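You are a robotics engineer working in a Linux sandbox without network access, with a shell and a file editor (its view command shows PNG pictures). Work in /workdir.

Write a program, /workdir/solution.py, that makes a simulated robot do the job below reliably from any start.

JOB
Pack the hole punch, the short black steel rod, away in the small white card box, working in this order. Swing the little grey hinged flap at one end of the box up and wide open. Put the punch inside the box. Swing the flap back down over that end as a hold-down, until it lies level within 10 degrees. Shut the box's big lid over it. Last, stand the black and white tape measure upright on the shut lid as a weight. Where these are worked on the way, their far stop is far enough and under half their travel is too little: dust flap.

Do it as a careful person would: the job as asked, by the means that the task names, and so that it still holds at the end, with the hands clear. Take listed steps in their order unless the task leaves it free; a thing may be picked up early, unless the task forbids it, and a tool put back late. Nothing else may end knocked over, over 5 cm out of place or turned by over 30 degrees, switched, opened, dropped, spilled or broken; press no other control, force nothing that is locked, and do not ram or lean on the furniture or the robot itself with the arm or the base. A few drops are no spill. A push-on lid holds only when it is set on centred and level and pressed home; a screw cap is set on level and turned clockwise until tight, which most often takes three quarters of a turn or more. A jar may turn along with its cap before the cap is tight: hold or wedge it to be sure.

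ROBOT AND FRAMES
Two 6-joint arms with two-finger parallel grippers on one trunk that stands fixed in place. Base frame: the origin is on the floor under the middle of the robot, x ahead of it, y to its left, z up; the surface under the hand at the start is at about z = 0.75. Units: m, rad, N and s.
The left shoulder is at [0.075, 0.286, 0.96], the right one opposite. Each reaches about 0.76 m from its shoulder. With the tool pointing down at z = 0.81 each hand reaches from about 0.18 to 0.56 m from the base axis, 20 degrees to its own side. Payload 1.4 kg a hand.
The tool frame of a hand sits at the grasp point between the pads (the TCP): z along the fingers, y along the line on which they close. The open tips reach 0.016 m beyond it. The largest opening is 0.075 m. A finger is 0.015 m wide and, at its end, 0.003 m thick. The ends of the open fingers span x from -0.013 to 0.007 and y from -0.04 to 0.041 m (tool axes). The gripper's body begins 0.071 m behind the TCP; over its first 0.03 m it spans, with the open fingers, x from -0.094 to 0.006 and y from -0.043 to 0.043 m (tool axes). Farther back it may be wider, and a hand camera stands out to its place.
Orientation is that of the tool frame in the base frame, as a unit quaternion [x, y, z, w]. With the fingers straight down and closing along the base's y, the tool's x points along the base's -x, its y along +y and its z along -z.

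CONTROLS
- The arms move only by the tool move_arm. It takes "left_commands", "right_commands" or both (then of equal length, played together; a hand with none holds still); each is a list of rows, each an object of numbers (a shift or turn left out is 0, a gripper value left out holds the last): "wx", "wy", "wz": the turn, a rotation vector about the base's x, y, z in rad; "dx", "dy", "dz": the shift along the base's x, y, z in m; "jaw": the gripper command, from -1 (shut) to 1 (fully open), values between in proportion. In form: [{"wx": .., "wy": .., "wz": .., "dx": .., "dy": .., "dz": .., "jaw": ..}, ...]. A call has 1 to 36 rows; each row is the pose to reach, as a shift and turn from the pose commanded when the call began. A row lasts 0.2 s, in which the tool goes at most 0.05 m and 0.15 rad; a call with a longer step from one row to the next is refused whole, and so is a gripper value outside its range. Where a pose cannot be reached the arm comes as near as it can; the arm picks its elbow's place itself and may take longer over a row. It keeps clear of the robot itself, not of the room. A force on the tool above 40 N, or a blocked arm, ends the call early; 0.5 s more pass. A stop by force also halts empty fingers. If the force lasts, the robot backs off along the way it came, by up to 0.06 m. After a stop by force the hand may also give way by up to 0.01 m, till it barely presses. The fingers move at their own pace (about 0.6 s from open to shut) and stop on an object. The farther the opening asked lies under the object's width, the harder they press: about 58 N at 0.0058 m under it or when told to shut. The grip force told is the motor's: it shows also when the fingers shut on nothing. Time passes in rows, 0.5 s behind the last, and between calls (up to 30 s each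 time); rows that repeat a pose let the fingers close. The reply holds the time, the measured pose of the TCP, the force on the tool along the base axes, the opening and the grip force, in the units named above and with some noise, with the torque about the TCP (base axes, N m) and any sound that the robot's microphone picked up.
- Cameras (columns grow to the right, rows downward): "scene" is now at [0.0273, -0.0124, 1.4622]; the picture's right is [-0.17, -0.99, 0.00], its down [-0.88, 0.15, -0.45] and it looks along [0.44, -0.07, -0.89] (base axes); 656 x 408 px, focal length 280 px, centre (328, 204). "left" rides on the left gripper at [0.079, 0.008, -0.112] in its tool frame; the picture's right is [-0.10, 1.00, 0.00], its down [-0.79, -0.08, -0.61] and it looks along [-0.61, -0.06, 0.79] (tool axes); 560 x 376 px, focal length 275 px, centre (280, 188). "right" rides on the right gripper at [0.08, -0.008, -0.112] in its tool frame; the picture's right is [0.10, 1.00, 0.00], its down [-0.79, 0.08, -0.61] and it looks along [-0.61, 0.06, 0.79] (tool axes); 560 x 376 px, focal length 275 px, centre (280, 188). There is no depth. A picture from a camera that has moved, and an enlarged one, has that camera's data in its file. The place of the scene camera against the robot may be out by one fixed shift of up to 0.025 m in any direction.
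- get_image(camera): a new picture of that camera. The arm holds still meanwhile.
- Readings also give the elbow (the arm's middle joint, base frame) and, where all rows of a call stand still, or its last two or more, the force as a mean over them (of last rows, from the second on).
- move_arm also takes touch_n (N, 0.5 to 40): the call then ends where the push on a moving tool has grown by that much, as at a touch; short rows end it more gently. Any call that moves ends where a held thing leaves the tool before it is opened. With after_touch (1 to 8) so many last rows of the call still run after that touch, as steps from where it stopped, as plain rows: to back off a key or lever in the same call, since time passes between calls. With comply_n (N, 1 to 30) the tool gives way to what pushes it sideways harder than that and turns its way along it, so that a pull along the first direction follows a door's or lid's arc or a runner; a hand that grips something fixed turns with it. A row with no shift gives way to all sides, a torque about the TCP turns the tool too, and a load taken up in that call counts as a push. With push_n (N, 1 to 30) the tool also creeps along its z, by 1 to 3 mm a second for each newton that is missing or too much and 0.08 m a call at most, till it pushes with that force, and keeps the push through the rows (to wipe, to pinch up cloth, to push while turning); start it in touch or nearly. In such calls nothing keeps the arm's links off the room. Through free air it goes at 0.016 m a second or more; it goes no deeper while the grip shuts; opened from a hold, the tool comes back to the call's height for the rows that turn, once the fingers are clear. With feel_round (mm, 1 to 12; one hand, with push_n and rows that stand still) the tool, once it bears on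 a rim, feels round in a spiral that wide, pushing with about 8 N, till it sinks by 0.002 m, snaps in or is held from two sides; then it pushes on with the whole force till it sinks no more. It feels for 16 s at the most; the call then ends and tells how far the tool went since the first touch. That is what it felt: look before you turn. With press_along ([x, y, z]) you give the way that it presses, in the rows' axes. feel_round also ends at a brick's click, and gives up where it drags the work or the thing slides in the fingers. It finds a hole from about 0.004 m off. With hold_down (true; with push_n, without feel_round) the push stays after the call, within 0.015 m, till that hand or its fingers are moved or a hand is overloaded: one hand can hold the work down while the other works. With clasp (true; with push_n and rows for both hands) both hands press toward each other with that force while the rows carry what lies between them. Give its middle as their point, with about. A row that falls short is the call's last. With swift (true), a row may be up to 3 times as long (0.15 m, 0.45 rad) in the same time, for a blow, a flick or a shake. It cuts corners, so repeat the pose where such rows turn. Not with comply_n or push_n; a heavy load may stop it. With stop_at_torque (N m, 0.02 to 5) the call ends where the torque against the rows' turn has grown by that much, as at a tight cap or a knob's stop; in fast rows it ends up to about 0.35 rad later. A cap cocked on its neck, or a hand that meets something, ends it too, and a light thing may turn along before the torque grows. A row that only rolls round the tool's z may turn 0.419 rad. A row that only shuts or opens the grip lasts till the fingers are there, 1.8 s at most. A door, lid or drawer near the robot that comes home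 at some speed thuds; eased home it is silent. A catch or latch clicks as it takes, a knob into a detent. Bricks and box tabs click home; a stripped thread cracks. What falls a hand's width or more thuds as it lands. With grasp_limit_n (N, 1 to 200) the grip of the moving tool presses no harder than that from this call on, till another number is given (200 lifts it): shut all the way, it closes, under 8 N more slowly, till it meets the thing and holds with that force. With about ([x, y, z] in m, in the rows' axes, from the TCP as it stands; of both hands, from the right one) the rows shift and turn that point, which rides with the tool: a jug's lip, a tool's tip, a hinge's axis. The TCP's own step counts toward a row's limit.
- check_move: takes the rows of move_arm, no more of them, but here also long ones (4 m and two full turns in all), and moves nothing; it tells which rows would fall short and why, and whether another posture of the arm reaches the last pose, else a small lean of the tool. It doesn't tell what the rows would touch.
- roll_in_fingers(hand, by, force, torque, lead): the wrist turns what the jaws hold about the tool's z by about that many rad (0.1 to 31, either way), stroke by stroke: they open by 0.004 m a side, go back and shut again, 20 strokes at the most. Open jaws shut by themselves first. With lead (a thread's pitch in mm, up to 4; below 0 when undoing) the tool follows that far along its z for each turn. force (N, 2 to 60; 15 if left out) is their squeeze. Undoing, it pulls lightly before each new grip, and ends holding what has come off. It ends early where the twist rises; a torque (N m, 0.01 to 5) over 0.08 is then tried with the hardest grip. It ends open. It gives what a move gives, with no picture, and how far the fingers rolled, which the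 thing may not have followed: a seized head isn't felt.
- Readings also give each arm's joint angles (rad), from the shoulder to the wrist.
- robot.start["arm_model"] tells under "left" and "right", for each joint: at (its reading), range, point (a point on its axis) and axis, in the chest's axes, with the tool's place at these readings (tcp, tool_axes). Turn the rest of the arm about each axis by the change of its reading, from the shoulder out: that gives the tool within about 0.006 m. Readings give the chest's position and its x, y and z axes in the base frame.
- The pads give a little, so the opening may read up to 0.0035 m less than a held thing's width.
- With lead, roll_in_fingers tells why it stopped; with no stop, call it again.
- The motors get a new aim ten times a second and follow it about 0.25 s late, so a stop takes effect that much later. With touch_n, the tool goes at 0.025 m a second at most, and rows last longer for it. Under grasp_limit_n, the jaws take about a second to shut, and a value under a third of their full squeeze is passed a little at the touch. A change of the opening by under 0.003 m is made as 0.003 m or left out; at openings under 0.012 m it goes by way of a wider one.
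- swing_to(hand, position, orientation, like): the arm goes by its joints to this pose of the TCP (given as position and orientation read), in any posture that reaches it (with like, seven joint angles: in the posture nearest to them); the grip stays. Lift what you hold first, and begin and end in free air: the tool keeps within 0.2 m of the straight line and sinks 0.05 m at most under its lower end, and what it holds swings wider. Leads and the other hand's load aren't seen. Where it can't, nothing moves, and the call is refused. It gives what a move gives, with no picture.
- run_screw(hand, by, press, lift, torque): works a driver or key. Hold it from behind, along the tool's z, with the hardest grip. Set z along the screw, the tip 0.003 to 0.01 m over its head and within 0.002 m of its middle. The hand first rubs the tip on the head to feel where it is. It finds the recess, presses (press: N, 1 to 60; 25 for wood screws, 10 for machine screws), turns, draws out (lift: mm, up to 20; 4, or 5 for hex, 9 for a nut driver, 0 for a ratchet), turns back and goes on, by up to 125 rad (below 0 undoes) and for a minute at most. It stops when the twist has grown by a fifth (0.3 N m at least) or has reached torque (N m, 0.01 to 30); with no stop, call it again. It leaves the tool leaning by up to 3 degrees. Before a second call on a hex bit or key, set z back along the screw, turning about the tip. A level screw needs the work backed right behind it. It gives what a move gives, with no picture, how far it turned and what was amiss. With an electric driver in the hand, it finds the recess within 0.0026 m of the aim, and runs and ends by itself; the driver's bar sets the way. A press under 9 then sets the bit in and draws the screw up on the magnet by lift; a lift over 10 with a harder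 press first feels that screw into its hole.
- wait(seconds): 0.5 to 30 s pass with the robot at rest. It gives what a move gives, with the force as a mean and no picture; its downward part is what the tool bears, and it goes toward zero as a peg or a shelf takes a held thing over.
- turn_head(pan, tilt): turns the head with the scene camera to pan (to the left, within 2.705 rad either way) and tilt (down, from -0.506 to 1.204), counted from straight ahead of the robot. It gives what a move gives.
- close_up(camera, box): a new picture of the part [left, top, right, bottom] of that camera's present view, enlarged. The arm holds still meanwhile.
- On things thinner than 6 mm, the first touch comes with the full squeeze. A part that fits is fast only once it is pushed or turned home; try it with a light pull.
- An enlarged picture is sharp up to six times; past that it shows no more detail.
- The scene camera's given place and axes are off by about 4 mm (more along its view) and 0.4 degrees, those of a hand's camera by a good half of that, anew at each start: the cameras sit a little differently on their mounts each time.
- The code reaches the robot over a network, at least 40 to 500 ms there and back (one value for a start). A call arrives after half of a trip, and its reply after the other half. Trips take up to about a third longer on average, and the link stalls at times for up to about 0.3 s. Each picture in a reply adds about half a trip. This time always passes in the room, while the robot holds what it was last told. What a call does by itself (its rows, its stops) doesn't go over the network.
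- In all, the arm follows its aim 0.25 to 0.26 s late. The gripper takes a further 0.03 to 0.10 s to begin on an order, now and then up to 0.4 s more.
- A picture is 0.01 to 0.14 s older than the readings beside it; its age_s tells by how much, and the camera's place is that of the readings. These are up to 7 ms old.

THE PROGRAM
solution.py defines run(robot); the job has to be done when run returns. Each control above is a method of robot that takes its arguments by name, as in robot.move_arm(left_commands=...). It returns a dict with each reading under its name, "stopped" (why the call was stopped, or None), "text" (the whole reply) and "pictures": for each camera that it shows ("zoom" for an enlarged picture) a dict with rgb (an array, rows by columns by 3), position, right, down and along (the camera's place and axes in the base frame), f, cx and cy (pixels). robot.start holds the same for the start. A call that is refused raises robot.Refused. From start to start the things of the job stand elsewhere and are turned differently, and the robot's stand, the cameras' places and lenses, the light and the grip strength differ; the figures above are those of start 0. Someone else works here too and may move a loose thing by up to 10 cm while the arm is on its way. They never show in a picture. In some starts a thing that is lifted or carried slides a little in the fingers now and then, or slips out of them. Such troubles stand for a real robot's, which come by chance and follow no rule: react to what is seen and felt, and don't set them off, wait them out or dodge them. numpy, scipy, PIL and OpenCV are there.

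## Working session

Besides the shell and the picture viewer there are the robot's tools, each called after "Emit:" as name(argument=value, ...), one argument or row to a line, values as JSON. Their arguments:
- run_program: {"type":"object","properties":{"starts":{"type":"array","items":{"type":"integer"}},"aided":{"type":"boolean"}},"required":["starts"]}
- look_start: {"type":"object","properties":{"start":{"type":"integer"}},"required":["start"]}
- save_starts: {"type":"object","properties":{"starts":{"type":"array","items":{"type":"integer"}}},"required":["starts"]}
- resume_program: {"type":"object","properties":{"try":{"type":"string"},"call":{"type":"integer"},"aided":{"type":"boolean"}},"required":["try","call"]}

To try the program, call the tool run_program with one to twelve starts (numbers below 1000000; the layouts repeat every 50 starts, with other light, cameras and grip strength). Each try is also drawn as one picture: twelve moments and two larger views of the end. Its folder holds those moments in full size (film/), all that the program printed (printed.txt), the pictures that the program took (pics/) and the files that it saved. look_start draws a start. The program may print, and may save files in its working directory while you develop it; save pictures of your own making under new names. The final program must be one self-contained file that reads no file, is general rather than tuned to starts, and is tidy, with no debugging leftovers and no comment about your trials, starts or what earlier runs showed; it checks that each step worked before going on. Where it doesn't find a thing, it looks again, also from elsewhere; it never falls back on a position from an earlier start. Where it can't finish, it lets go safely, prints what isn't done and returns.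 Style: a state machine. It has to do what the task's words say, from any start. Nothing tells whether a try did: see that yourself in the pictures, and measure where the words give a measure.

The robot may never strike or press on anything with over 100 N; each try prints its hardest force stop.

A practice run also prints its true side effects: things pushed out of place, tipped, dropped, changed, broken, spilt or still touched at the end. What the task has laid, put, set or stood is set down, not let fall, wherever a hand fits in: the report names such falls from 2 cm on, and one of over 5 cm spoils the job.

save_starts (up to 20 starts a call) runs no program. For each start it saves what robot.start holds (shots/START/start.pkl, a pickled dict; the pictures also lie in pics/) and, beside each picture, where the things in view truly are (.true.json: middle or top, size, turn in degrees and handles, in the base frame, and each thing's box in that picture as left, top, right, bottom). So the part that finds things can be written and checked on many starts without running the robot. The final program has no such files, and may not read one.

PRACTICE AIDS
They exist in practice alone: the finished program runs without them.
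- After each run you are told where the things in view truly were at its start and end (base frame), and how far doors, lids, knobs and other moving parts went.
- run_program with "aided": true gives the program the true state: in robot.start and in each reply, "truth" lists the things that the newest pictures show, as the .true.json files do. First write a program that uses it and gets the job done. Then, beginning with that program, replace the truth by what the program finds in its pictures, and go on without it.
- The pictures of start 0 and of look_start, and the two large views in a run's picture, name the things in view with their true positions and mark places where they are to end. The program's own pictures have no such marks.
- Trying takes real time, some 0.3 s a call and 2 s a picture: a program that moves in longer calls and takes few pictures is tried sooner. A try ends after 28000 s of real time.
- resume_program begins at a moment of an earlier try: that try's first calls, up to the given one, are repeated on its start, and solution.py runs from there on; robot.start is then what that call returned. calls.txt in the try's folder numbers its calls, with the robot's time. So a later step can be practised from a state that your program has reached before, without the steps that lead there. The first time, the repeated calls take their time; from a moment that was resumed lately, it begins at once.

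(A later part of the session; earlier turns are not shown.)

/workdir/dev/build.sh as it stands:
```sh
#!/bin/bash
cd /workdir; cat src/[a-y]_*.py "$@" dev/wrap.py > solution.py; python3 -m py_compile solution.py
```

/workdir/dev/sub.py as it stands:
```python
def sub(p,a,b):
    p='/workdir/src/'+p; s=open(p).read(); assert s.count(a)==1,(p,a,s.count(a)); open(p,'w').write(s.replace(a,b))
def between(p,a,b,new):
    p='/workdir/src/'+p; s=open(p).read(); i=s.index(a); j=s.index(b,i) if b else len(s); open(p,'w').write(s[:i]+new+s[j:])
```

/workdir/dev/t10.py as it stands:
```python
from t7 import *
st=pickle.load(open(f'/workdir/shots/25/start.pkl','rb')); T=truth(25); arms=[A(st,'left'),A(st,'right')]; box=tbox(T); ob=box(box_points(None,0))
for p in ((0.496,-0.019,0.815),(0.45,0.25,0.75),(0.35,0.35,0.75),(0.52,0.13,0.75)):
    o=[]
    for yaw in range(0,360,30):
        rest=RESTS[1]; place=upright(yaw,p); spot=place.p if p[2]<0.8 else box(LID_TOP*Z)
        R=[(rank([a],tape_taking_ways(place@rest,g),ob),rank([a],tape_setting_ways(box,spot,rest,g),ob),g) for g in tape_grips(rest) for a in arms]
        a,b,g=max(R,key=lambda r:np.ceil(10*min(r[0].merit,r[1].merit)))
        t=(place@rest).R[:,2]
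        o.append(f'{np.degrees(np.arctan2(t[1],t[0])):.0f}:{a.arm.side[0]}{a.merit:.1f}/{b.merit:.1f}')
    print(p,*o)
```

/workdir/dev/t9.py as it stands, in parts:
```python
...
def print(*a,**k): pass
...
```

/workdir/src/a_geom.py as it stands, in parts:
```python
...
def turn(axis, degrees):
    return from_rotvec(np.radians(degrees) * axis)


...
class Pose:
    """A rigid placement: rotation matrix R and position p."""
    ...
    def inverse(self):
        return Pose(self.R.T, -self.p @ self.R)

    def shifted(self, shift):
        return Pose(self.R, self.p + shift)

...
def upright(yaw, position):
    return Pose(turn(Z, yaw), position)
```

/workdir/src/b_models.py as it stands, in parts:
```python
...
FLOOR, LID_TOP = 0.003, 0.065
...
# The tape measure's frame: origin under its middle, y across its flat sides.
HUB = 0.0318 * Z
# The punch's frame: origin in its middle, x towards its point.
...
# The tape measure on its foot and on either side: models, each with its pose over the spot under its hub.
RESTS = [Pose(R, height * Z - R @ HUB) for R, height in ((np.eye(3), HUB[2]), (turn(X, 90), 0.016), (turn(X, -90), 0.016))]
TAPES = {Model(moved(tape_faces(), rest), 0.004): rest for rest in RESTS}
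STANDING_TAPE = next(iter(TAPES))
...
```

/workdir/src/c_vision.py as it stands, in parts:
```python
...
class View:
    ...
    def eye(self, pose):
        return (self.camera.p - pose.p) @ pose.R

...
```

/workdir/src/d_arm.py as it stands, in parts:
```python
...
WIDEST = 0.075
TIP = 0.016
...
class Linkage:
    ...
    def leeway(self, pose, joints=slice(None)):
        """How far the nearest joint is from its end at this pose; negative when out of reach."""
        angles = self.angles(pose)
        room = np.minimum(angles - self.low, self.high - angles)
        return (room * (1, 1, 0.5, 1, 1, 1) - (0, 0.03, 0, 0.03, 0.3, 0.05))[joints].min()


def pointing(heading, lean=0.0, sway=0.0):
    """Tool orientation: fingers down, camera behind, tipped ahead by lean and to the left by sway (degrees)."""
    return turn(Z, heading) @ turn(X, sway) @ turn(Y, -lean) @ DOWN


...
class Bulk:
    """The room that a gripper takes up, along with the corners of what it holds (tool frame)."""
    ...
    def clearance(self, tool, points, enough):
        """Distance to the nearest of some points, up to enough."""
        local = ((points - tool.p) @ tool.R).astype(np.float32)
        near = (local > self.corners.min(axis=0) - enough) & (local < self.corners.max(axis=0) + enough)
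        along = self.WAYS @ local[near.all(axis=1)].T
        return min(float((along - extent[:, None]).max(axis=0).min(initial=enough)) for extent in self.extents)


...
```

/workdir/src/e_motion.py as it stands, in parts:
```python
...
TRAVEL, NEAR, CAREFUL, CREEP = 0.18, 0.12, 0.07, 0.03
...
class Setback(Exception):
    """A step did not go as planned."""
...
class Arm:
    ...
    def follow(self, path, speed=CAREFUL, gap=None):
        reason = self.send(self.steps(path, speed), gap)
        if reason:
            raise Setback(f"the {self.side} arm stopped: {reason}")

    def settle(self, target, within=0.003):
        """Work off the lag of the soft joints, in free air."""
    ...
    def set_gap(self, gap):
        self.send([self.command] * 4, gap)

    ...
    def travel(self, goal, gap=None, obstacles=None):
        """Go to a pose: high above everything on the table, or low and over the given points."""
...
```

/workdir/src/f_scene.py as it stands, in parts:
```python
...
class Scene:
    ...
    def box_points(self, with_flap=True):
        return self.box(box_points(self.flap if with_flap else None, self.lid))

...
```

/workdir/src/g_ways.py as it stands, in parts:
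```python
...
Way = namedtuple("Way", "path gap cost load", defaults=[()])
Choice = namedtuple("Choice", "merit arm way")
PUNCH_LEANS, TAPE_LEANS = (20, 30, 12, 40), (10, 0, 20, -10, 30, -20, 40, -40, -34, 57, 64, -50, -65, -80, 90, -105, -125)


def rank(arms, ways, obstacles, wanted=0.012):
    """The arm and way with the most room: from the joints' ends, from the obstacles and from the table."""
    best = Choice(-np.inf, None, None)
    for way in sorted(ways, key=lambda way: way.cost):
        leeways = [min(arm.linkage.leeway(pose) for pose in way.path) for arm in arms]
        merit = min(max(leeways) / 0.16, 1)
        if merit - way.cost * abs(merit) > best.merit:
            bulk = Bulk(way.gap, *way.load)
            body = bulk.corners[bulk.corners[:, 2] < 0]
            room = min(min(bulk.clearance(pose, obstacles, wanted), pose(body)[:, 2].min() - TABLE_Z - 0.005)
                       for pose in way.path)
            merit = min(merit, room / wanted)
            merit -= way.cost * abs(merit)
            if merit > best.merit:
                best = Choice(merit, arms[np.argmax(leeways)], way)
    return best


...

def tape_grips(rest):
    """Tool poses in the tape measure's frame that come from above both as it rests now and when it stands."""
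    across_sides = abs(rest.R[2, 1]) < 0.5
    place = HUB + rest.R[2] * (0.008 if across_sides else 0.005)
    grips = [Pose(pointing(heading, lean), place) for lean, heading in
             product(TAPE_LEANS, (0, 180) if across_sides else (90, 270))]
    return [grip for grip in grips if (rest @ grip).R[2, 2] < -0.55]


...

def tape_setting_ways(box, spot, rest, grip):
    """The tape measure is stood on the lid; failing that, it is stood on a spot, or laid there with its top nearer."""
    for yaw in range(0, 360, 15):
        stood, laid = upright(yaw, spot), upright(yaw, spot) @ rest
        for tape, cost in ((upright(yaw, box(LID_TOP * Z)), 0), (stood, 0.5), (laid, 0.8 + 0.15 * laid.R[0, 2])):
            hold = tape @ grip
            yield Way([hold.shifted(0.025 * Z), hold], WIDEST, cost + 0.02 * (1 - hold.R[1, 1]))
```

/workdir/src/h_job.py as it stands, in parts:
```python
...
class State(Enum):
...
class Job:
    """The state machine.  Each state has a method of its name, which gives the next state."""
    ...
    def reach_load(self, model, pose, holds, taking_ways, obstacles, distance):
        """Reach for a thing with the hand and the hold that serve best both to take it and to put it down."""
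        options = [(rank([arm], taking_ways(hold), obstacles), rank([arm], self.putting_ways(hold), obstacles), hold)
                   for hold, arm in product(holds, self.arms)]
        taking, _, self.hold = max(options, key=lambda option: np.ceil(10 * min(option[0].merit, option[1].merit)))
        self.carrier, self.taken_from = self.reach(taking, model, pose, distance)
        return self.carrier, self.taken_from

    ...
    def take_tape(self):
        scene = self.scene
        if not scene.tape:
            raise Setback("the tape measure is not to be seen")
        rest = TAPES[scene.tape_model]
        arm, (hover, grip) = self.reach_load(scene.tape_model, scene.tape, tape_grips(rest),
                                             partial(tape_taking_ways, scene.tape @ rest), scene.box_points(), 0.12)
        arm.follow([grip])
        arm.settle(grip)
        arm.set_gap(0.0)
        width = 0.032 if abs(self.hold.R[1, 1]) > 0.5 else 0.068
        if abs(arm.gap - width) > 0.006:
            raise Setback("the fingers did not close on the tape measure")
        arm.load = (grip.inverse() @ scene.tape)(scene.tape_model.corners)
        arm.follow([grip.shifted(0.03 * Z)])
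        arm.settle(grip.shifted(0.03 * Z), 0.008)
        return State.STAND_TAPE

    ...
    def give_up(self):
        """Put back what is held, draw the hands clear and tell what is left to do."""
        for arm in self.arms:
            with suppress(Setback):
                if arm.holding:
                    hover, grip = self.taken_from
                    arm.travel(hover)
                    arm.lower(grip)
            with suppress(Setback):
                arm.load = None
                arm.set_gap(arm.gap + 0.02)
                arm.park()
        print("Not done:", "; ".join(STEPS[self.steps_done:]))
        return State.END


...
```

View /workdir/dev/m1.png

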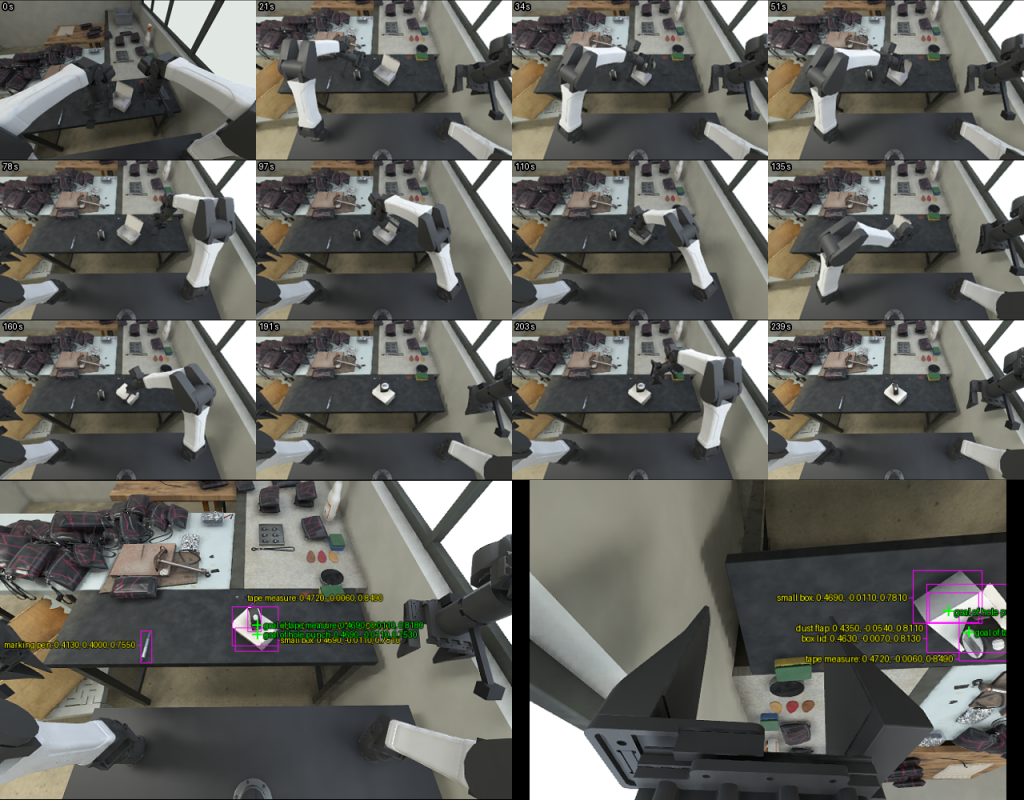

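```bash
cd /workdir/dev; python3 - <<'E'
from sub import *
between('g_ways.py','def tape_grips','def tape_setting_ways','''def tape_grips(standing):
    """Tool poses in the tape measure's frame: across its sides if it stands, else across its ends."""
    if standing:
        return [Pose(pointing(heading, lean), HUB + 0.008 * Z) for lean, heading in product(TAPE_LEANS, (0, 180))]
    turns = [pointing(heading, lean) for lean, heading in product(TOPPLED_LEANS, (90, 270))]
    return [Pose(R, HUB - 0.006 * R[:, 2]) for R in turns]


def tape_taking_ways(tape, grip):
    """The fingers come down over the standing tape measure's flat sides."""
    for gap, sway in product((WIDEST, 0.06), (0, 8, -8, 16, -16)):
        hold = tape @ Pose(turn(X, sway) @ grip.R, grip.p)
        yield Way([hold.shifted(0.06 * Z), hold], gap, abs(sway) / 25 + 10 * (WIDEST - gap))


def toppled_taking_ways(tape, grip):
    """The open hand barely spans the lying tape measure: one finger goes down first and nudges it, then the other."""
    hold = tape @ grip
    for side in (1, -1):
        outward, tip = side * hold.R[:, 1], hold((0, side * WIDEST / 2, TIP))
        path = []
        for tilt, out, up in ((14, 0.005, 0.042), (14, 0.005, 0.018), (14, -0.007, 0.018), (0, -0.012, 0.012), (0, -0.012, 0)):
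            R = turn(np.cross(Z, outward), tilt)
            path.append(Pose(R @ hold.R, tip + R @ (hold.p - tip) + out * outward + up * Z))
        yield Way(path, WIDEST, 0)


''')
between('g_ways.py','PUNCH_LEANS, TAPE_LEANS','\n\n\ndef rank','''PUNCH_LEANS, TAPE_LEANS = (20, 30, 12, 40), (10, 0, 20, -10, 30, -20, 40)
TOPPLED_LEANS = (57, -45, 64, -38, -55, 75, -70, -90, 90, -105, -125)''')
between('h_job.py','        rest = TAPES[scene.tape_model]\n        arm, (hover','        arm.follow([grip.shifted(0.03','''        standing = scene.tape_model is STANDING_TAPE
        ways = partial(tape_taking_ways if standing else toppled_taking_ways, scene.tape @ TAPES[scene.tape_model])
        arm, path = self.reach_load(scene.tape_model, scene.tape, tape_grips(standing), ways, scene.box_points(), 0.12)
        grip = path[-1]
        arm.follow(path[1:], CAREFUL if standing else CREEP)
        arm.settle(grip, 0.003 if standing else 0.02)
        arm.set_gap(0.0)
        if abs(arm.gap - (TAPE_THICKNESS if standing else TAPE_LENGTH)) > 0.005:
            raise Setback("the fingers did not close on the tape measure")
        arm.load = self.hold.inverse()(STANDING_TAPE.corners)
''')
sub('b_models.py','HUB = 0.0318 * Z','TAPE_LENGTH, TAPE_THICKNESS, HUB = 0.072, 0.032, 0.0318 * Z')
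sub('b_models.py','''RESTS = [Pose(R, height * Z - R @ HUB) for R, height in ((np.eye(3), HUB[2]), (turn(X, 90), 0.016), (turn(X, -90), 0.016))]''',
'''RESTS = [upright(0, (0, 0, 0))] + [Pose(R, TAPE_THICKNESS / 2 * Z - R @ HUB) for R in (turn(X, 90), turn(X, -90))]''')
sub('h_job.py','hover, grip = self.taken_from','hover, *_, grip = self.taken_from')
E
cat > top.py <<'E'

class Test(Job):
    cycles=3; drop=True
    def check(self):
        s=Job.check(self)
        if s is State.END and self.cycles>1:
            self.cycles-=1; self.drop=True; self.tries.clear(); return State.TAKE_TAPE
        return s
    def stand_tape(self):
        if not self.drop: return Job.stand_tape(self)
        self.drop=False; arm=self.carrier; sc=self.scene
        if not hasattr(self,'home'): self.home=sc.tape.p; self.rng=np.random.default_rng(int(sc.box.yaw)+999)
        while True:
            spot=sc.box((LID_TOP+0.005)*Z) if self.cycles==1 else self.home+np.r_[self.rng.normal(size=2)*0.02,0]
            tp=upright(self.rng.uniform(0,360),spot+0.03*Z); tp=Pose(tp.R@turn(X,self.rng.choice([40,-40])),tp.p); tp=tp.shifted(-0.05*tp.R[:,2]*(1,1,0))
            h=tp@self.hold
            if arm.linkage.leeway(h)>0.05 and Bulk(WIDEST).clearance(h,sc.box_points(),0.02)>0.012: break
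        arm.travel(h,obstacles=sc.box_points()); arm.settle(h); arm.load=None; arm.set_gap(WIDEST); print('  DROPPED')
        return State.CHECK
def run(robot):
    job=Test(robot); job.steps_done=2; job.run()
E
cd ..; sed -i 's/tape_taking_ways(place@rest,g)/toppled_taking_ways(place@rest,g)/; s/tape_grips(rest)/tape_grips(False)/' dev/t10.py; time python3 dev/t10.py; dev/build.sh dev/top.py
```

```text
(0.496, -0.019, 0.815) -90:r1.0/1.0 -60:r-1.3/1.0 -30:r0.6/0.2 -0:l-1.3/0.1 30:l0.6/0.1 60:l-1.3/1.0 90:l1.0/1.0 120:l0.7/1.0 150:l0.8/1.0 180:l0.9/1.0 -150:r0.9/1.0 -120:r0.9/1.0
(0.45, 0.25, 0.75) -90:l1.0/1.0 -60:l1.0/1.0 -30:l1.0/1.0 -0:l0.7/1.0 30:l1.0/1.0 60:l1.0/1.0 90:l1.0/1.0 120:l1.0/1.0 150:l1.0/1.0 180:l1.0/1.0 -150:l1.0/1.0 -120:l1.0/1.0
(0.35, 0.35, 0.75) -90:l1.0/1.0 -60:l1.0/1.0 -30:l1.0/1.0 -0:l1.0/1.0 30:l1.0/1.0 60:l1.0/1.0 90:l1.0/1.0 120:l1.0/1.0 150:l1.0/1.0 180:l1.0/0.9 -150:l1.0/0.9 -120:l1.0/1.0
(0.52, 0.13, 0.75) -90:l0.9/0.2 -60:l-1.2/0.2 -30:r-1.3/1.0 -0:l-1.3/1.0 30:l-0.5/0.2 60:l0.5/0.3 90:l1.0/1.0 120:l1.0/1.0 150:l0.9/1.0 180:l0.8/0.3 -150:l1.0/0.9 -120:l1.0/0.3
real	0m22.054s
user	0m21.990s
sys	0m0.044s
```

Emit:
run_program(
  starts=[0,20,22,29,18],
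  aided=true,
)

```text
start 0: the program ran to its end; ended at 131 s after 96 calls; force stops 0; side effects: ring box was pushed out of place; picture: runs/015_start0/film.png
truly, at the start (base frame, m): dust flap middle [0.373, -0.028, 0.812], turned to -0.0 degrees (shut -5.0, open 130.0); hole punch middle [0.382, -0.277, 0.756], turned 0.0 degrees; small white box top [0.424, -0.009, 0.753], turned -162.0 degrees; box lid middle [0.444, -0.07, 0.86], turned to 110.0 degrees (shut 0.0, open 150.0); tape measure middle [0.386, 0.259, 0.783], turned 147.0 degrees; small box middle [0.424, -0.009, 0.781], turned -162.0 degrees; new wrist strap middle [0.55, -0.116, 0.752]; marking pen middle [0.313, 0.35, 0.755], turned -90.0 degrees; wrist strap tab middle [0.55, 0.007, 0.753], turned -90.0 degrees; polish sponge middle [0.555, -0.39, 0.766]
truly, at the end (base frame, m): dust flap middle [0.308, 0.161, 0.812], turned to -0.1 degrees (shut -5.0, open 130.0); hole punch middle [0.382, -0.277, 0.756], turned 0.0 degrees; small white box top [0.361, 0.171, 0.753], turned -171.0 degrees; box lid middle [0.36, 0.178, 0.819], turned to 6.1 degrees (shut 0.0, open 150.0); tape measure middle [0.386, 0.259, 0.783], turned 148.0 degrees; small box middle [0.361, 0.171, 0.781], turned -171.0 degrees; marking pen middle [0.313, 0.35, 0.755], turned -90.0 degrees; polish sponge middle [0.555, -0.39, 0.766]
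truly, parts that move: dust flap turns from -5 (shut) to 130 (open) degrees: -0 at the start, -0.1 to -0 on the way, -0.1 at the end; box lid turns from 0 (shut) to 150 (open) degrees: 110 at the start, 6.1 to 110 on the way, 6.1 at the end; strap end turns from -70 (shut) to 70 (open) degrees: 0 at the start, 0 to 0 on the way, 0 at the end; pouch mouth turns from 0 (shut) to 26 (open) degrees: -0 at the start, -0 to -0 on the way, -0 at the end
[54] TAKE_TAPE: no hand has a clear way to the work
[62] TAKE_TAPE: no hand has a clear way to the work
[70] TAKE_TAPE: no hand has a clear way to the work
[78] TAKE_TAPE: no hand has a clear way to the work
[86] TAKE_TAPE: no hand has a clear way to the work
[96] Not done: stand the tape measure on the lid

start 20: the program ran to its end; ended at 182 s after 98 calls; force stops 0; side effects: ring box was pushed out of place; picture: runs/015_start20/film.png
truly, at the start (base frame, m): dust flap middle [0.462, -0.033, 0.812], turned to -0.0 degrees (shut -5.0, open 130.0); hole punch middle [0.382, -0.227, 0.756], turned 0.0 degrees; small white box top [0.452, 0.02, 0.753], turned -81.0 degrees; box lid middle [0.515, 0.03, 0.86], turned to 110.0 degrees (shut 0.0, open 150.0); tape measure middle [0.417, 0.213, 0.783], turned 47.0 degrees; small box middle [0.452, 0.02, 0.781], turned -81.0 degrees; marking pen middle [0.313, 0.4, 0.755], turned -90.0 degrees; new wrist strap middle [0.55, -0.066, 0.752]; polish sponge middle [0.555, -0.34, 0.766]
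truly, at the end (base frame, m): dust flap middle [0.489, -0.319, 0.061], turned to -2.6 degrees (shut -5.0, open 130.0); hole punch middle [0.382, -0.227, 0.756], turned 0.0 degrees; box lid middle [0.518, -0.271, 0.105], turned to 53.8 degrees (shut 0.0, open 150.0); tape measure middle [0.417, 0.213, 0.783], turned 47.0 degrees; small box middle [0.503, -0.267, 0.031], turned -106.0 degrees; marking pen middle [0.313, 0.4, 0.755], turned -90.0 degrees; polish sponge middle [0.555, -0.34, 0.766]
truly, parts that move: dust flap turns from -5 (shut) to 130 (open) degrees: -0 at the start, -2.6 to -0 on the way, -2.6 at the end; box lid turns from 0 (shut) to 150 (open) degrees: 110 at the start, 53.8 to 110 on the way, 53.8 at the end; pouch mouth turns from 0 (shut) to 26 (open) degrees: -0 at the start, -0 to -0 on the way, -0 at the end; strap end turns from -70 (shut) to 70 (open) degrees: -0 at the start, -0 to -0 on the way, 0 at the end; strap end turns from -70 (shut) to 70 (open) degrees: 0 at the start, 0 to 0 on the way, 0 at the end; strap end turns from -70 (shut) to 70 (open) degrees: -0 at the start, -0 to -0 on the way, -0 at the end
[66] CLOSE_FLAP: the right hand does not see the thing where it was
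[72] CLOSE_FLAP: the right hand does not see the thing where it was
[80] CLOSE_FLAP: the right hand does not see the thing where it was
[86] CLOSE_FLAP: the right hand does not see the thing where it was
[92] CLOSE_FLAP: the right hand does not see the thing where it was
[98] Not done: shut the lid; stand the tape measure on the lid

start 22: the program ran to its end; ended at 114 s after 63 calls; force stops 0; side effects: ring box was pushed out of place; picture: runs/015_start22/film.png
truly, at the start (base frame, m): dust flap middle [0.42, -0.038, 0.812], turned to -0.0 degrees (shut -5.0, open 130.0); hole punch middle [0.332, -0.227, 0.756], turned 0.0 degrees; small white box top [0.385, 0.003, 0.753], turned -52.0 degrees; box lid middle [0.436, 0.042, 0.86], turned to 110.0 degrees (shut 0.0, open 150.0); tape measure middle [0.322, 0.178, 0.783], turned -81.0 degrees; small box middle [0.385, 0.003, 0.781], turned -52.0 degrees; new wrist strap middle [0.5, -0.066, 0.752]; polish sponge middle [0.505, -0.34, 0.766]; marking pen middle [0.263, 0.4, 0.755], turned -90.0 degrees; polish tin middle [0.6, -0.36, 0.759], turned -90.0 degrees
truly, at the end (base frame, m): dust flap middle [0.226, -0.219, 0.812], turned to -0.1 degrees (shut -5.0, open 130.0); hole punch middle [0.332, -0.227, 0.756], turned 0.0 degrees; box lid middle [0.216, -0.166, 0.84], turned to 30.5 degrees (shut 0.0, open 150.0); tape measure middle [0.322, 0.178, 0.783], turned -81.0 degrees; small box middle [0.216, -0.166, 0.781], turned -81.0 degrees; marking pen middle [0.263, 0.4, 0.755], turned -90.0 degrees; polish sponge middle [0.505, -0.34, 0.766]; strapless pouch middle [0.538, 0.508, 0.776], turned -87.0 degrees; pouch mouth middle [0.545, 0.508, 0.793], turned to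 -0.0 degrees (shut 0.0, open 26.0)
truly, parts that move: dust flap turns from -5 (shut) to 130 (open) degrees: -0 at the start, -0.1 to -0 on the way, -0.1 at the end; box lid turns from 0 (shut) to 150 (open) degrees: 110 at the start, 29.5 to 110 on the way, 30.5 at the end; pouch mouth turns from 0 (shut) to 26 (open) degrees: -0 at the start, -0 to -0 on the way, -0 at the end; strap end turns from -70 (shut) to 70 (open) degrees: -0 at the start, -0 to -0 on the way, 0 at the end
[58] SHUT_LID: the right hand does not see the thing where it was
[63] Not done: shut the lid; stand the tape measure on the lid

start 29: the program ran to its end; ended at 246 s after 163 calls; force stops 0; side effects: pen was pushed out of place; picture: runs/015_start29/film.png
truly, at the start (base frame, m): dust flap middle [0.461, -0.034, 0.812], turned to -0.0 degrees (shut -5.0, open 130.0); hole punch middle [0.382, -0.177, 0.756], turned 0.0 degrees; small white box top [0.447, 0.018, 0.753], turned -78.0 degrees; box lid middle [0.51, 0.032, 0.86], turned to 110.0 degrees (shut 0.0, open 150.0); tape measure middle [0.44, 0.433, 0.783], turned -151.0 degrees; small box middle [0.447, 0.018, 0.781], turned -78.0 degrees; wrist strap tab middle [0.55, 0.107, 0.753], turned -90.0 degrees; new wrist strap middle [0.55, -0.016, 0.752]; polish sponge middle [0.555, -0.29, 0.766]; marking pen middle [0.313, 0.45, 0.755], turned -90.0 degrees
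truly, at the end (base frame, m): hole punch middle [0.382, -0.177, 0.756], turned 0.0 degrees; box lid middle [0.44, 0.082, 0.813], turned to -0.0 degrees (shut 0.0, open 150.0); tape measure middle [0.458, 0.073, 0.849], turned 52.0 degrees; small box middle [0.448, 0.083, 0.781], turned -84.0 degrees; marking pen middle [0.287, 0.475, 0.755], turned -57.0 degrees; polish sponge middle [0.555, -0.29, 0.766]
truly, parts that move: dust flap turns from -5 (shut) to 130 (open) degrees: -0 at the start, -0.1 to -0 on the way, -0.1 at the end; box lid turns from 0 (shut) to 150 (open) degrees: 110 at the start, -0 to 110 on the way, -0 at the end; strap end turns from -70 (shut) to 70 (open) degrees: 0 at the start, 0 to 0 on the way, 0 at the end; strap end turns from -70 (shut) to 70 (open) degrees: 0 at the start, 0 to 0 on the way, 0 at the end; strap end turns from -70 (shut) to 70 (open) degrees: -0 at the start, -0 to -0 on the way, -0 at the end; pouch mouth turns from 0 (shut) to 26 (open) degrees: -0 at the start, -0 to -0 on the way, -0 at the end; zip slider slides from 0 (shut) to 127 (open) mm: 0 at the start, 0 to 0 on the way, 0 at the end
[12] SHUT_LID: the left hand does not see the thing where it was

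start 18: the program ran to its end; ended at 630 s after 560 calls; force stops 0; side effects: ring box tipped; ring box was pushed out of place; ring box was dropped, not set down; picture: runs/015_start18/film.png
truly, at the start (base frame, m): dust flap middle [0.341, 0.06, 0.812], turned to -0.0 degrees (shut -5.0, open 130.0); hole punch middle [0.382, -0.177, 0.756], turned 0.0 degrees; small white box top [0.352, 0.113, 0.753], turned -104.0 degrees; box lid middle [0.414, 0.097, 0.86], turned to 110.0 degrees (shut 0.0, open 150.0); tape measure middle [0.467, 0.29, 0.783], turned -129.0 degrees; small box middle [0.352, 0.113, 0.781], turned -104.0 degrees; marking pen middle [0.313, 0.45, 0.755], turned -90.0 degrees; wrist strap tab middle [0.55, 0.107, 0.753], turned -90.0 degrees; new wrist strap middle [0.55, -0.016, 0.752]; strap end middle [0.55, 0.074, 0.752], turned to 0.0 degrees (shut -70.0, open 70.0); polish sponge middle [0.555, -0.29, 0.766]
truly, at the end (base frame, m): hole punch middle [0.382, -0.177, 0.756], turned 0.0 degrees; tape measure middle [0.496, 0.272, 0.783], turned 166.0 degrees; marking pen middle [0.313, 0.45, 0.755], turned -90.0 degrees; polish sponge middle [0.555, -0.29, 0.766]; strapless pouch middle [0.588, 0.558, 0.776], turned -87.0 degrees
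truly, parts that move: dust flap turns from -5 (shut) to 130 (open) degrees: -0 at the start, -0 to 0.3 on the way, 0.3 at the end; box lid turns from 0 (shut) to 150 (open) degrees: 110 at the start, 89.6 to 110 on the way, 89.6 at the end; strap end turns from -70 (shut) to 70 (open) degrees: 0 at the start, 0 to 0 on the way, 0 at the end; pouch mouth turns from 0 (shut) to 26 (open) degrees: -0 at the start, -0 to -0 on the way, -0 at the end; zip slider slides from 0 (shut) to 127 (open) mm: 0 at the start, 0 to 0 on the way, 0 at the end
[55] SHUT_LID: the left hand does not see the thing where it was
[145] STAND_TAPE: the left hand does not see the thing where it was
[162] RECOVER: the box is not to be seen
[180] RECOVER: the box is not to be seen
[198] RECOVER: the box is not to be seen
[215] RECOVER: the box is not to be seen
[233] RECOVER: the box is not to be seen
[251] RECOVER: the box is not to be seen
[269] RECOVER: the box is not to be seen
[286] RECOVER: the box is not to be seen
[303] RECOVER: the box is not to be seen
[321] RECOVER: the box is not to be seen
[338] RECOVER: the box is not to be seen
[356] RECOVER: the box is not to be seen
[374] RECOVER: the box is not to be seen
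[391] RECOVER: the box is not to be seen
[409] RECOVER: the box is not to be seen
[426] RECOVER: the box is not to be seen
[444] RECOVER: the box is not to be seen
[461] RECOVER: the box is not to be seen
[479] RECOVER: the box is not to be seen
[495] RECOVER: the box is not to be seen
[512] RECOVER: the box is not to be seen
[529] RECOVER: the box is not to be seen
[546] RECOVER: the box is not to be seen
[560] Not done: stand the tape measure on the lid
```

```bash
cd /workdir; python3 dev/sm.py 015 | sed 's/fNone l0 s[.0-9]* \[[^]]*\][^]]*\]//; s/shows//g' | cut -c1-230
```

```text
015_start22 real 116 cpu 24 f-2 l110 s.94 [-0.0 110.0 [385,3] -52]  0.9 0.88 TAPE 0 [0.324 0.176 0.75 ] -80 0.88 
 8 SHUT_LID l0.91 (10mm 2d .9) (6mm 0d .88) (0mm 0d .87) f-2 l96 s.96 [-0.0 96.0 [318,-54] -49] 
 25 SHUT_LID r0.98 (21mm 3d .95) (1mm 0d .95) fNone l64 s.96 [-0.0 66.3 [269,-97] -49] 
 36 SHUT_LID r0.98 (21mm 2d .89) (7mm 2d .96) fNone l52 s.86 [-0.1 52.8 [235,-142] -59] 
 46 SHUT_LID r0.98 (19mm 3d .78) (3mm 0d .94) fNone l30 s.76 [-0.1 30.5 [216,-166] -81] 
 56 SHUT_LID r0.98 (17mm 3d .57) SHUT_LID: the right hand does not see the thing where it was 
 58 RECOVER fNone l30 s.76 [-0.1 30.5 [216,-166] -81] 
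 61 GIVE_UP Not done: shut the lid; stand the tape measure on the lid
015_start0 real 153 cpu 37 f4 l110 s.9 [-0.0 110.0 [424,-9] -162]  0.92 0.93 TAPE 0 [0.381 0.258 0.75 ] 147 0.93 
 8 SHUT_LID r0.85 (14mm 1d .95) (4mm 0d .92) fNone l58 s.91 [-0.0 59.1 [405,52] -162] 
 19 SHUT_LID l0.98 (11mm 2d .87) (4mm 1d .94) fNone l58 s.91 [-0.0 56.2 [385,113] -163] 
 30 SHUT_LID l0.98 (8mm 2d .85) (5mm 2d .95) (1mm 0d .95) fNone l48 s.9 [-0.1 47.0 [361,172] -169] 
 44 SHUT_LID l0.98 (10mm 3d .84) (1mm 0d .9)   0.85 0.62 TAPE 0 [0.381 0.258 0.75 ] 147 0.62 
 54 TAKE_TAPE TAKE_TAPE: no hand has a clear way to the work 
 54 RECOVER   0.13 0.23  0.14 0.23  0.01 0.22  0.86 0.62 TAPE 0 [0.382 0.258 0.75 ] 147 0.62 
 62 TAKE_TAPE TAKE_TAPE: no hand has a clear way to the work 
 62 RECOVER   0.33 0.24  0.14 0.24  0.01 0.21  0.85 0.62 TAPE 0 [0.381 0.258 0.75 ] 147 0.62 
 70 TAKE_TAPE TAKE_TAPE: no hand has a clear way to the work 
 70 RECOVER   0.13 0.23  0.14 0.23  0.01 0.22  0.86 0.62 TAPE 0 [0.381 0.258 0.75 ] 147 0.62 
 78 TAKE_TAPE TAKE_TAPE: no hand has a clear way to the work 
 78 RECOVER   0.13 0.22  0.14 0.24  0.02 0.21  0.86 0.62 TAPE 0 [0.381 0.258 0.75 ] 147 0.62 
 86 TAKE_TAPE TAKE_TAPE: no hand has a clear way to the work 
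 86 RECOVER   0.01 0.22  0.14 0.23  0.06 0.21  0.85 0.61 TAPE 0 [0.381 0.258 0.75 ] 147 0.61 
 94 GIVE_UP Not done: stand the tape measure on the lid
015_start20 real 174 cpu 37 f1 l112 s.88 [-0.0 110.0 [452,20] -81]  0.93 0.95 TAPE 0 [0.414 0.218 0.75 ] 47 0.95 
 8 SHUT_LID l0.75 (13mm 2d .91) (3mm 1d .89) f-2 l92 s.96 [-0.0 93.2 [371,0] -65] 
 21 SHUT_LID l0.91 (14mm 3d .91) (5mm 1d .85) (1mm 0d .91) fNone l70 s.94 [-0.0 70.5 [314,-30] -63] 
 33 SHUT_LID r0.98 (19mm 3d .97) (1mm 0d .93) fNone l60 s.94 [-0.1 59.1 [254,-59] -65] 
 43 SHUT_LID r0.98 (20mm 2d .88) (2mm 1d .93) f76 l80 s.69 [-2.6 53.8 [503,-267] -106] 
 62 CLOSE_FLAP r0.9 (45mm 8d .66) (20mm 1d .44) CLOSE_FLAP: the right hand does not see the thing where it was 
 66 RECOVER f76 l82 s.69 [-2.6 53.8 [503,-267] -106] 
 70 CLOSE_FLAP r0.95 (47mm 7d .58) CLOSE_FLAP: the right hand does not see the thing where it was 
 72 RECOVER f76 l80 s.69 [-2.6 53.8 [503,-267] -106] 
 76 CLOSE_FLAP r0.9 (35mm 15d .61) (28mm 1d .39) CLOSE_FLAP: the right hand does not see the thing where it was 
 80 RECOVER f76 l96 s.69 [-2.6 53.8 [503,-267] -106] 
 84 CLOSE_FLAP r0.95 (59mm 16d .56) CLOSE_FLAP: the right hand does not see the thing where it was 
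 86 RECOVER f76 l82 s.69 [-2.6 53.8 [503,-267] -106] 
 90 CLOSE_FLAP r0.95 (48mm 11d .57) CLOSE_FLAP: the right hand does not see the thing where it was 
 92 RECOVER f76 l80 s.69 [-2.6 53.8 [503,-267] -106] 
 96 GIVE_UP Not done: shut the lid; stand the tape measure on the lid
015_start29 real 251 cpu 41 f-2 l110 s.9 [-0.0 110.0 [447,18] -78]  0.91 0.92 TAPE 0 [0.454 0.426 0.75 ] -151 0.92 
 8 SHUT_LID l0.76 (20mm 3d .92) (34mm 0d .45) SHUT_LID: the left hand does not see the thing where it was 
 12 RECOVER f1 l110 s.85 [-0.0 110.0 [454,83] -88] 
 16 SHUT_LID l0.75 (19mm 2d .88) (4mm 0d .73)   0.91 0.91 TAPE 0 [0.454 0.426 0.75 ] -151 0.91 
 29 TAKE_TAPE l1.0 (15mm 3d .95) (2mm 0d .94) 
 40 STAND_TAPE DROPPED   0.28 0.21  0.06 0.23  0.57 0.31  0.91 0.91 TAPE 0 [0.405 0.437 0.75 ] -131 0.91 
 55 TAKE_TAPE l1.0 (13mm 3d .95) (2mm 0d .94) 
 65 STAND_TAPE l0.0 (5mm 1d .96) (1mm 0d .96) low-1.2/4.4N   0.93 0.83 TAPE 0 [0.462 0.074 0.815] -179 0.83 
 87 TAKE_TAPE l1.0 (18mm 5d .78) (2mm 0d .73) 
 97 STAND_TAPE DROPPED   0.3 0.25  0.05 0.23  0.56 0.3  0.24 0.27  0.9 0.92 TAPE 0 [0.505 0.411 0.75 ] -172 0.92 
 111 TAKE_TAPE l1.0 (16mm 5d .94) (1mm 0d .93) 
 122 STAND_TAPE l0.0 (7mm 3d .96) (1mm 0d .96) low0.3/6.7N   0.92 0.82 TAPE 0 [0.46 0.074 0.815] -179 0.82 
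 144 TAKE_TAPE l0.93 (18mm 4d .83) (3mm 0d .82) 
 155 STAND_TAPE DROPPED   0.96 0.88 TAPE 0 [0.472 0.066 0.815] 52 0.88
015_start18 real 1041 cpu 307 f1 l110 s.92 [-0.0 110.0 [352,113] -104]  0.92 0.93 TAPE 0 [0.462 0.294 0.75 ] -129 0.93 
 8 SHUT_LID l0.98 (25mm 3d .96) (2mm 0d .96) f1 l92 s.91 [-0.0 91.8 [270,133] -104] 
 21 SHUT_LID l0.98 (26mm 3d .97) (3mm 0d .93) fNone l20 s.74 [0.3 89.6 [108,159] 56] 
 51 SHUT_LID l0.73 (31mm 2d .65) (15mm 0d .6) SHUT_LID: the left hand does not see the thing where it was 
 55 RECOVER fNone l2 s.8 [0.3 89.6 [108,159] 56]  0.91 0.91 TAPE 0 [0.46 0.295 0.75 ] -128 0.91 
 82 TAKE_TAPE l1.0 (25mm 4d .9) (6mm 0d .95) (1mm 0d .94) 
 95 STAND_TAPE DROPPED   0.31 0.43  0.2 0.59  0.52 0.49  0.93 0.94 TAPE 0 [0.487 0.28 0.75 ] 166 0.94 
 132 TAKE_TAPE l1.0 (20mm 1d .88) (4mm 0d .93) 
 143 STAND_TAPE l0.0 (66mm 9d .69) STAND_TAPE: the left hand does not see the thing where it was 
 145 RECOVER RECOVER: the box is not to be seen 
 162 RECOVER RECOVER: the box is not to be seen 
 180 RECOVER RECOVER: the box is not to be seen 
 198 RECOVER RECOVER: the box is not to be seen 
 215 RECOVER RECOVER: the box is not to be seen 
 233 RECOVER RECOVER: the box is not to be seen 
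 251 RECOVER RECOVER: the box is not to be seen 
 269 RECOVER RECOVER: the box is not to be seen 
 286 RECOVER RECOVER: the box is not to be seen 
 303 RECOVER RECOVER: the box is not to be seen 
 321 RECOVER RECOVER: the box is not to be seen 
 338 RECOVER RECOVER: the box is not to be seen 
 356 RECOVER RECOVER: the box is not to be seen 
 374 RECOVER RECOVER: the box is not to be seen 
 391 RECOVER RECOVER: the box is not to be seen 
 409 RECOVER RECOVER: the box is not to be seen 
 426 RECOVER RECOVER: the box is not to be seen 
 444 RECOVER RECOVER: the box is not to be seen 
 461 RECOVER RECOVER: the box is not to be seen 
 479 RECOVER RECOVER: the box is not to be seen 
 495 RECOVER RECOVER: the box is not to be seen 
 512 RECOVER RECOVER: the box is not to be seen 
 529 RECOVER RECOVER: the box is not to be seen 
 546 GIVE_UP low1.5/2.0N Not done: stand the tape measure on the lid
```

```bash
cd /workdir && ls && ls dev src && wc -l src/* && cat dev/build.sh
```

```text
__pycache__
dev
pics
runs
shots
solution.py
src
start0
dev:
a.png
al.py
b.png
base0.py
build.sh
c.png
col.py
exp1.py
exp2.py
fv.py
grip.py
lib.py
lv.py
m1.png
m2.png
meas.py
meas2.py
mont.py
ov.pkl
ov.py
res.py
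s.txt
sm.py
stack.py
sub.py
t1.py
t10.py
t2.py
t3.py
t4.py
t5.py
t6.py
t7.py
t8.py
t9.py
tab.py
tl.py
top.py
wrap.py

src:
a_geom.py
b_models.py
c_vision.py
d_arm.py
e_motion.py
f_scene.py
g_ways.py
h_job.py
   86 src/a_geom.py
  193 src/b_models.py
  232 src/c_vision.py
  126 src/d_arm.py
  222 src/e_motion.py
  190 src/f_scene.py
  149 src/g_ways.py
  235 src/h_job.py
 1433 total
#!/bin/bash
cd /workdir; cat src/[a-y]_*.py "$@" dev/wrap.py > solution.py; python3 -m py_compile solution.py
```

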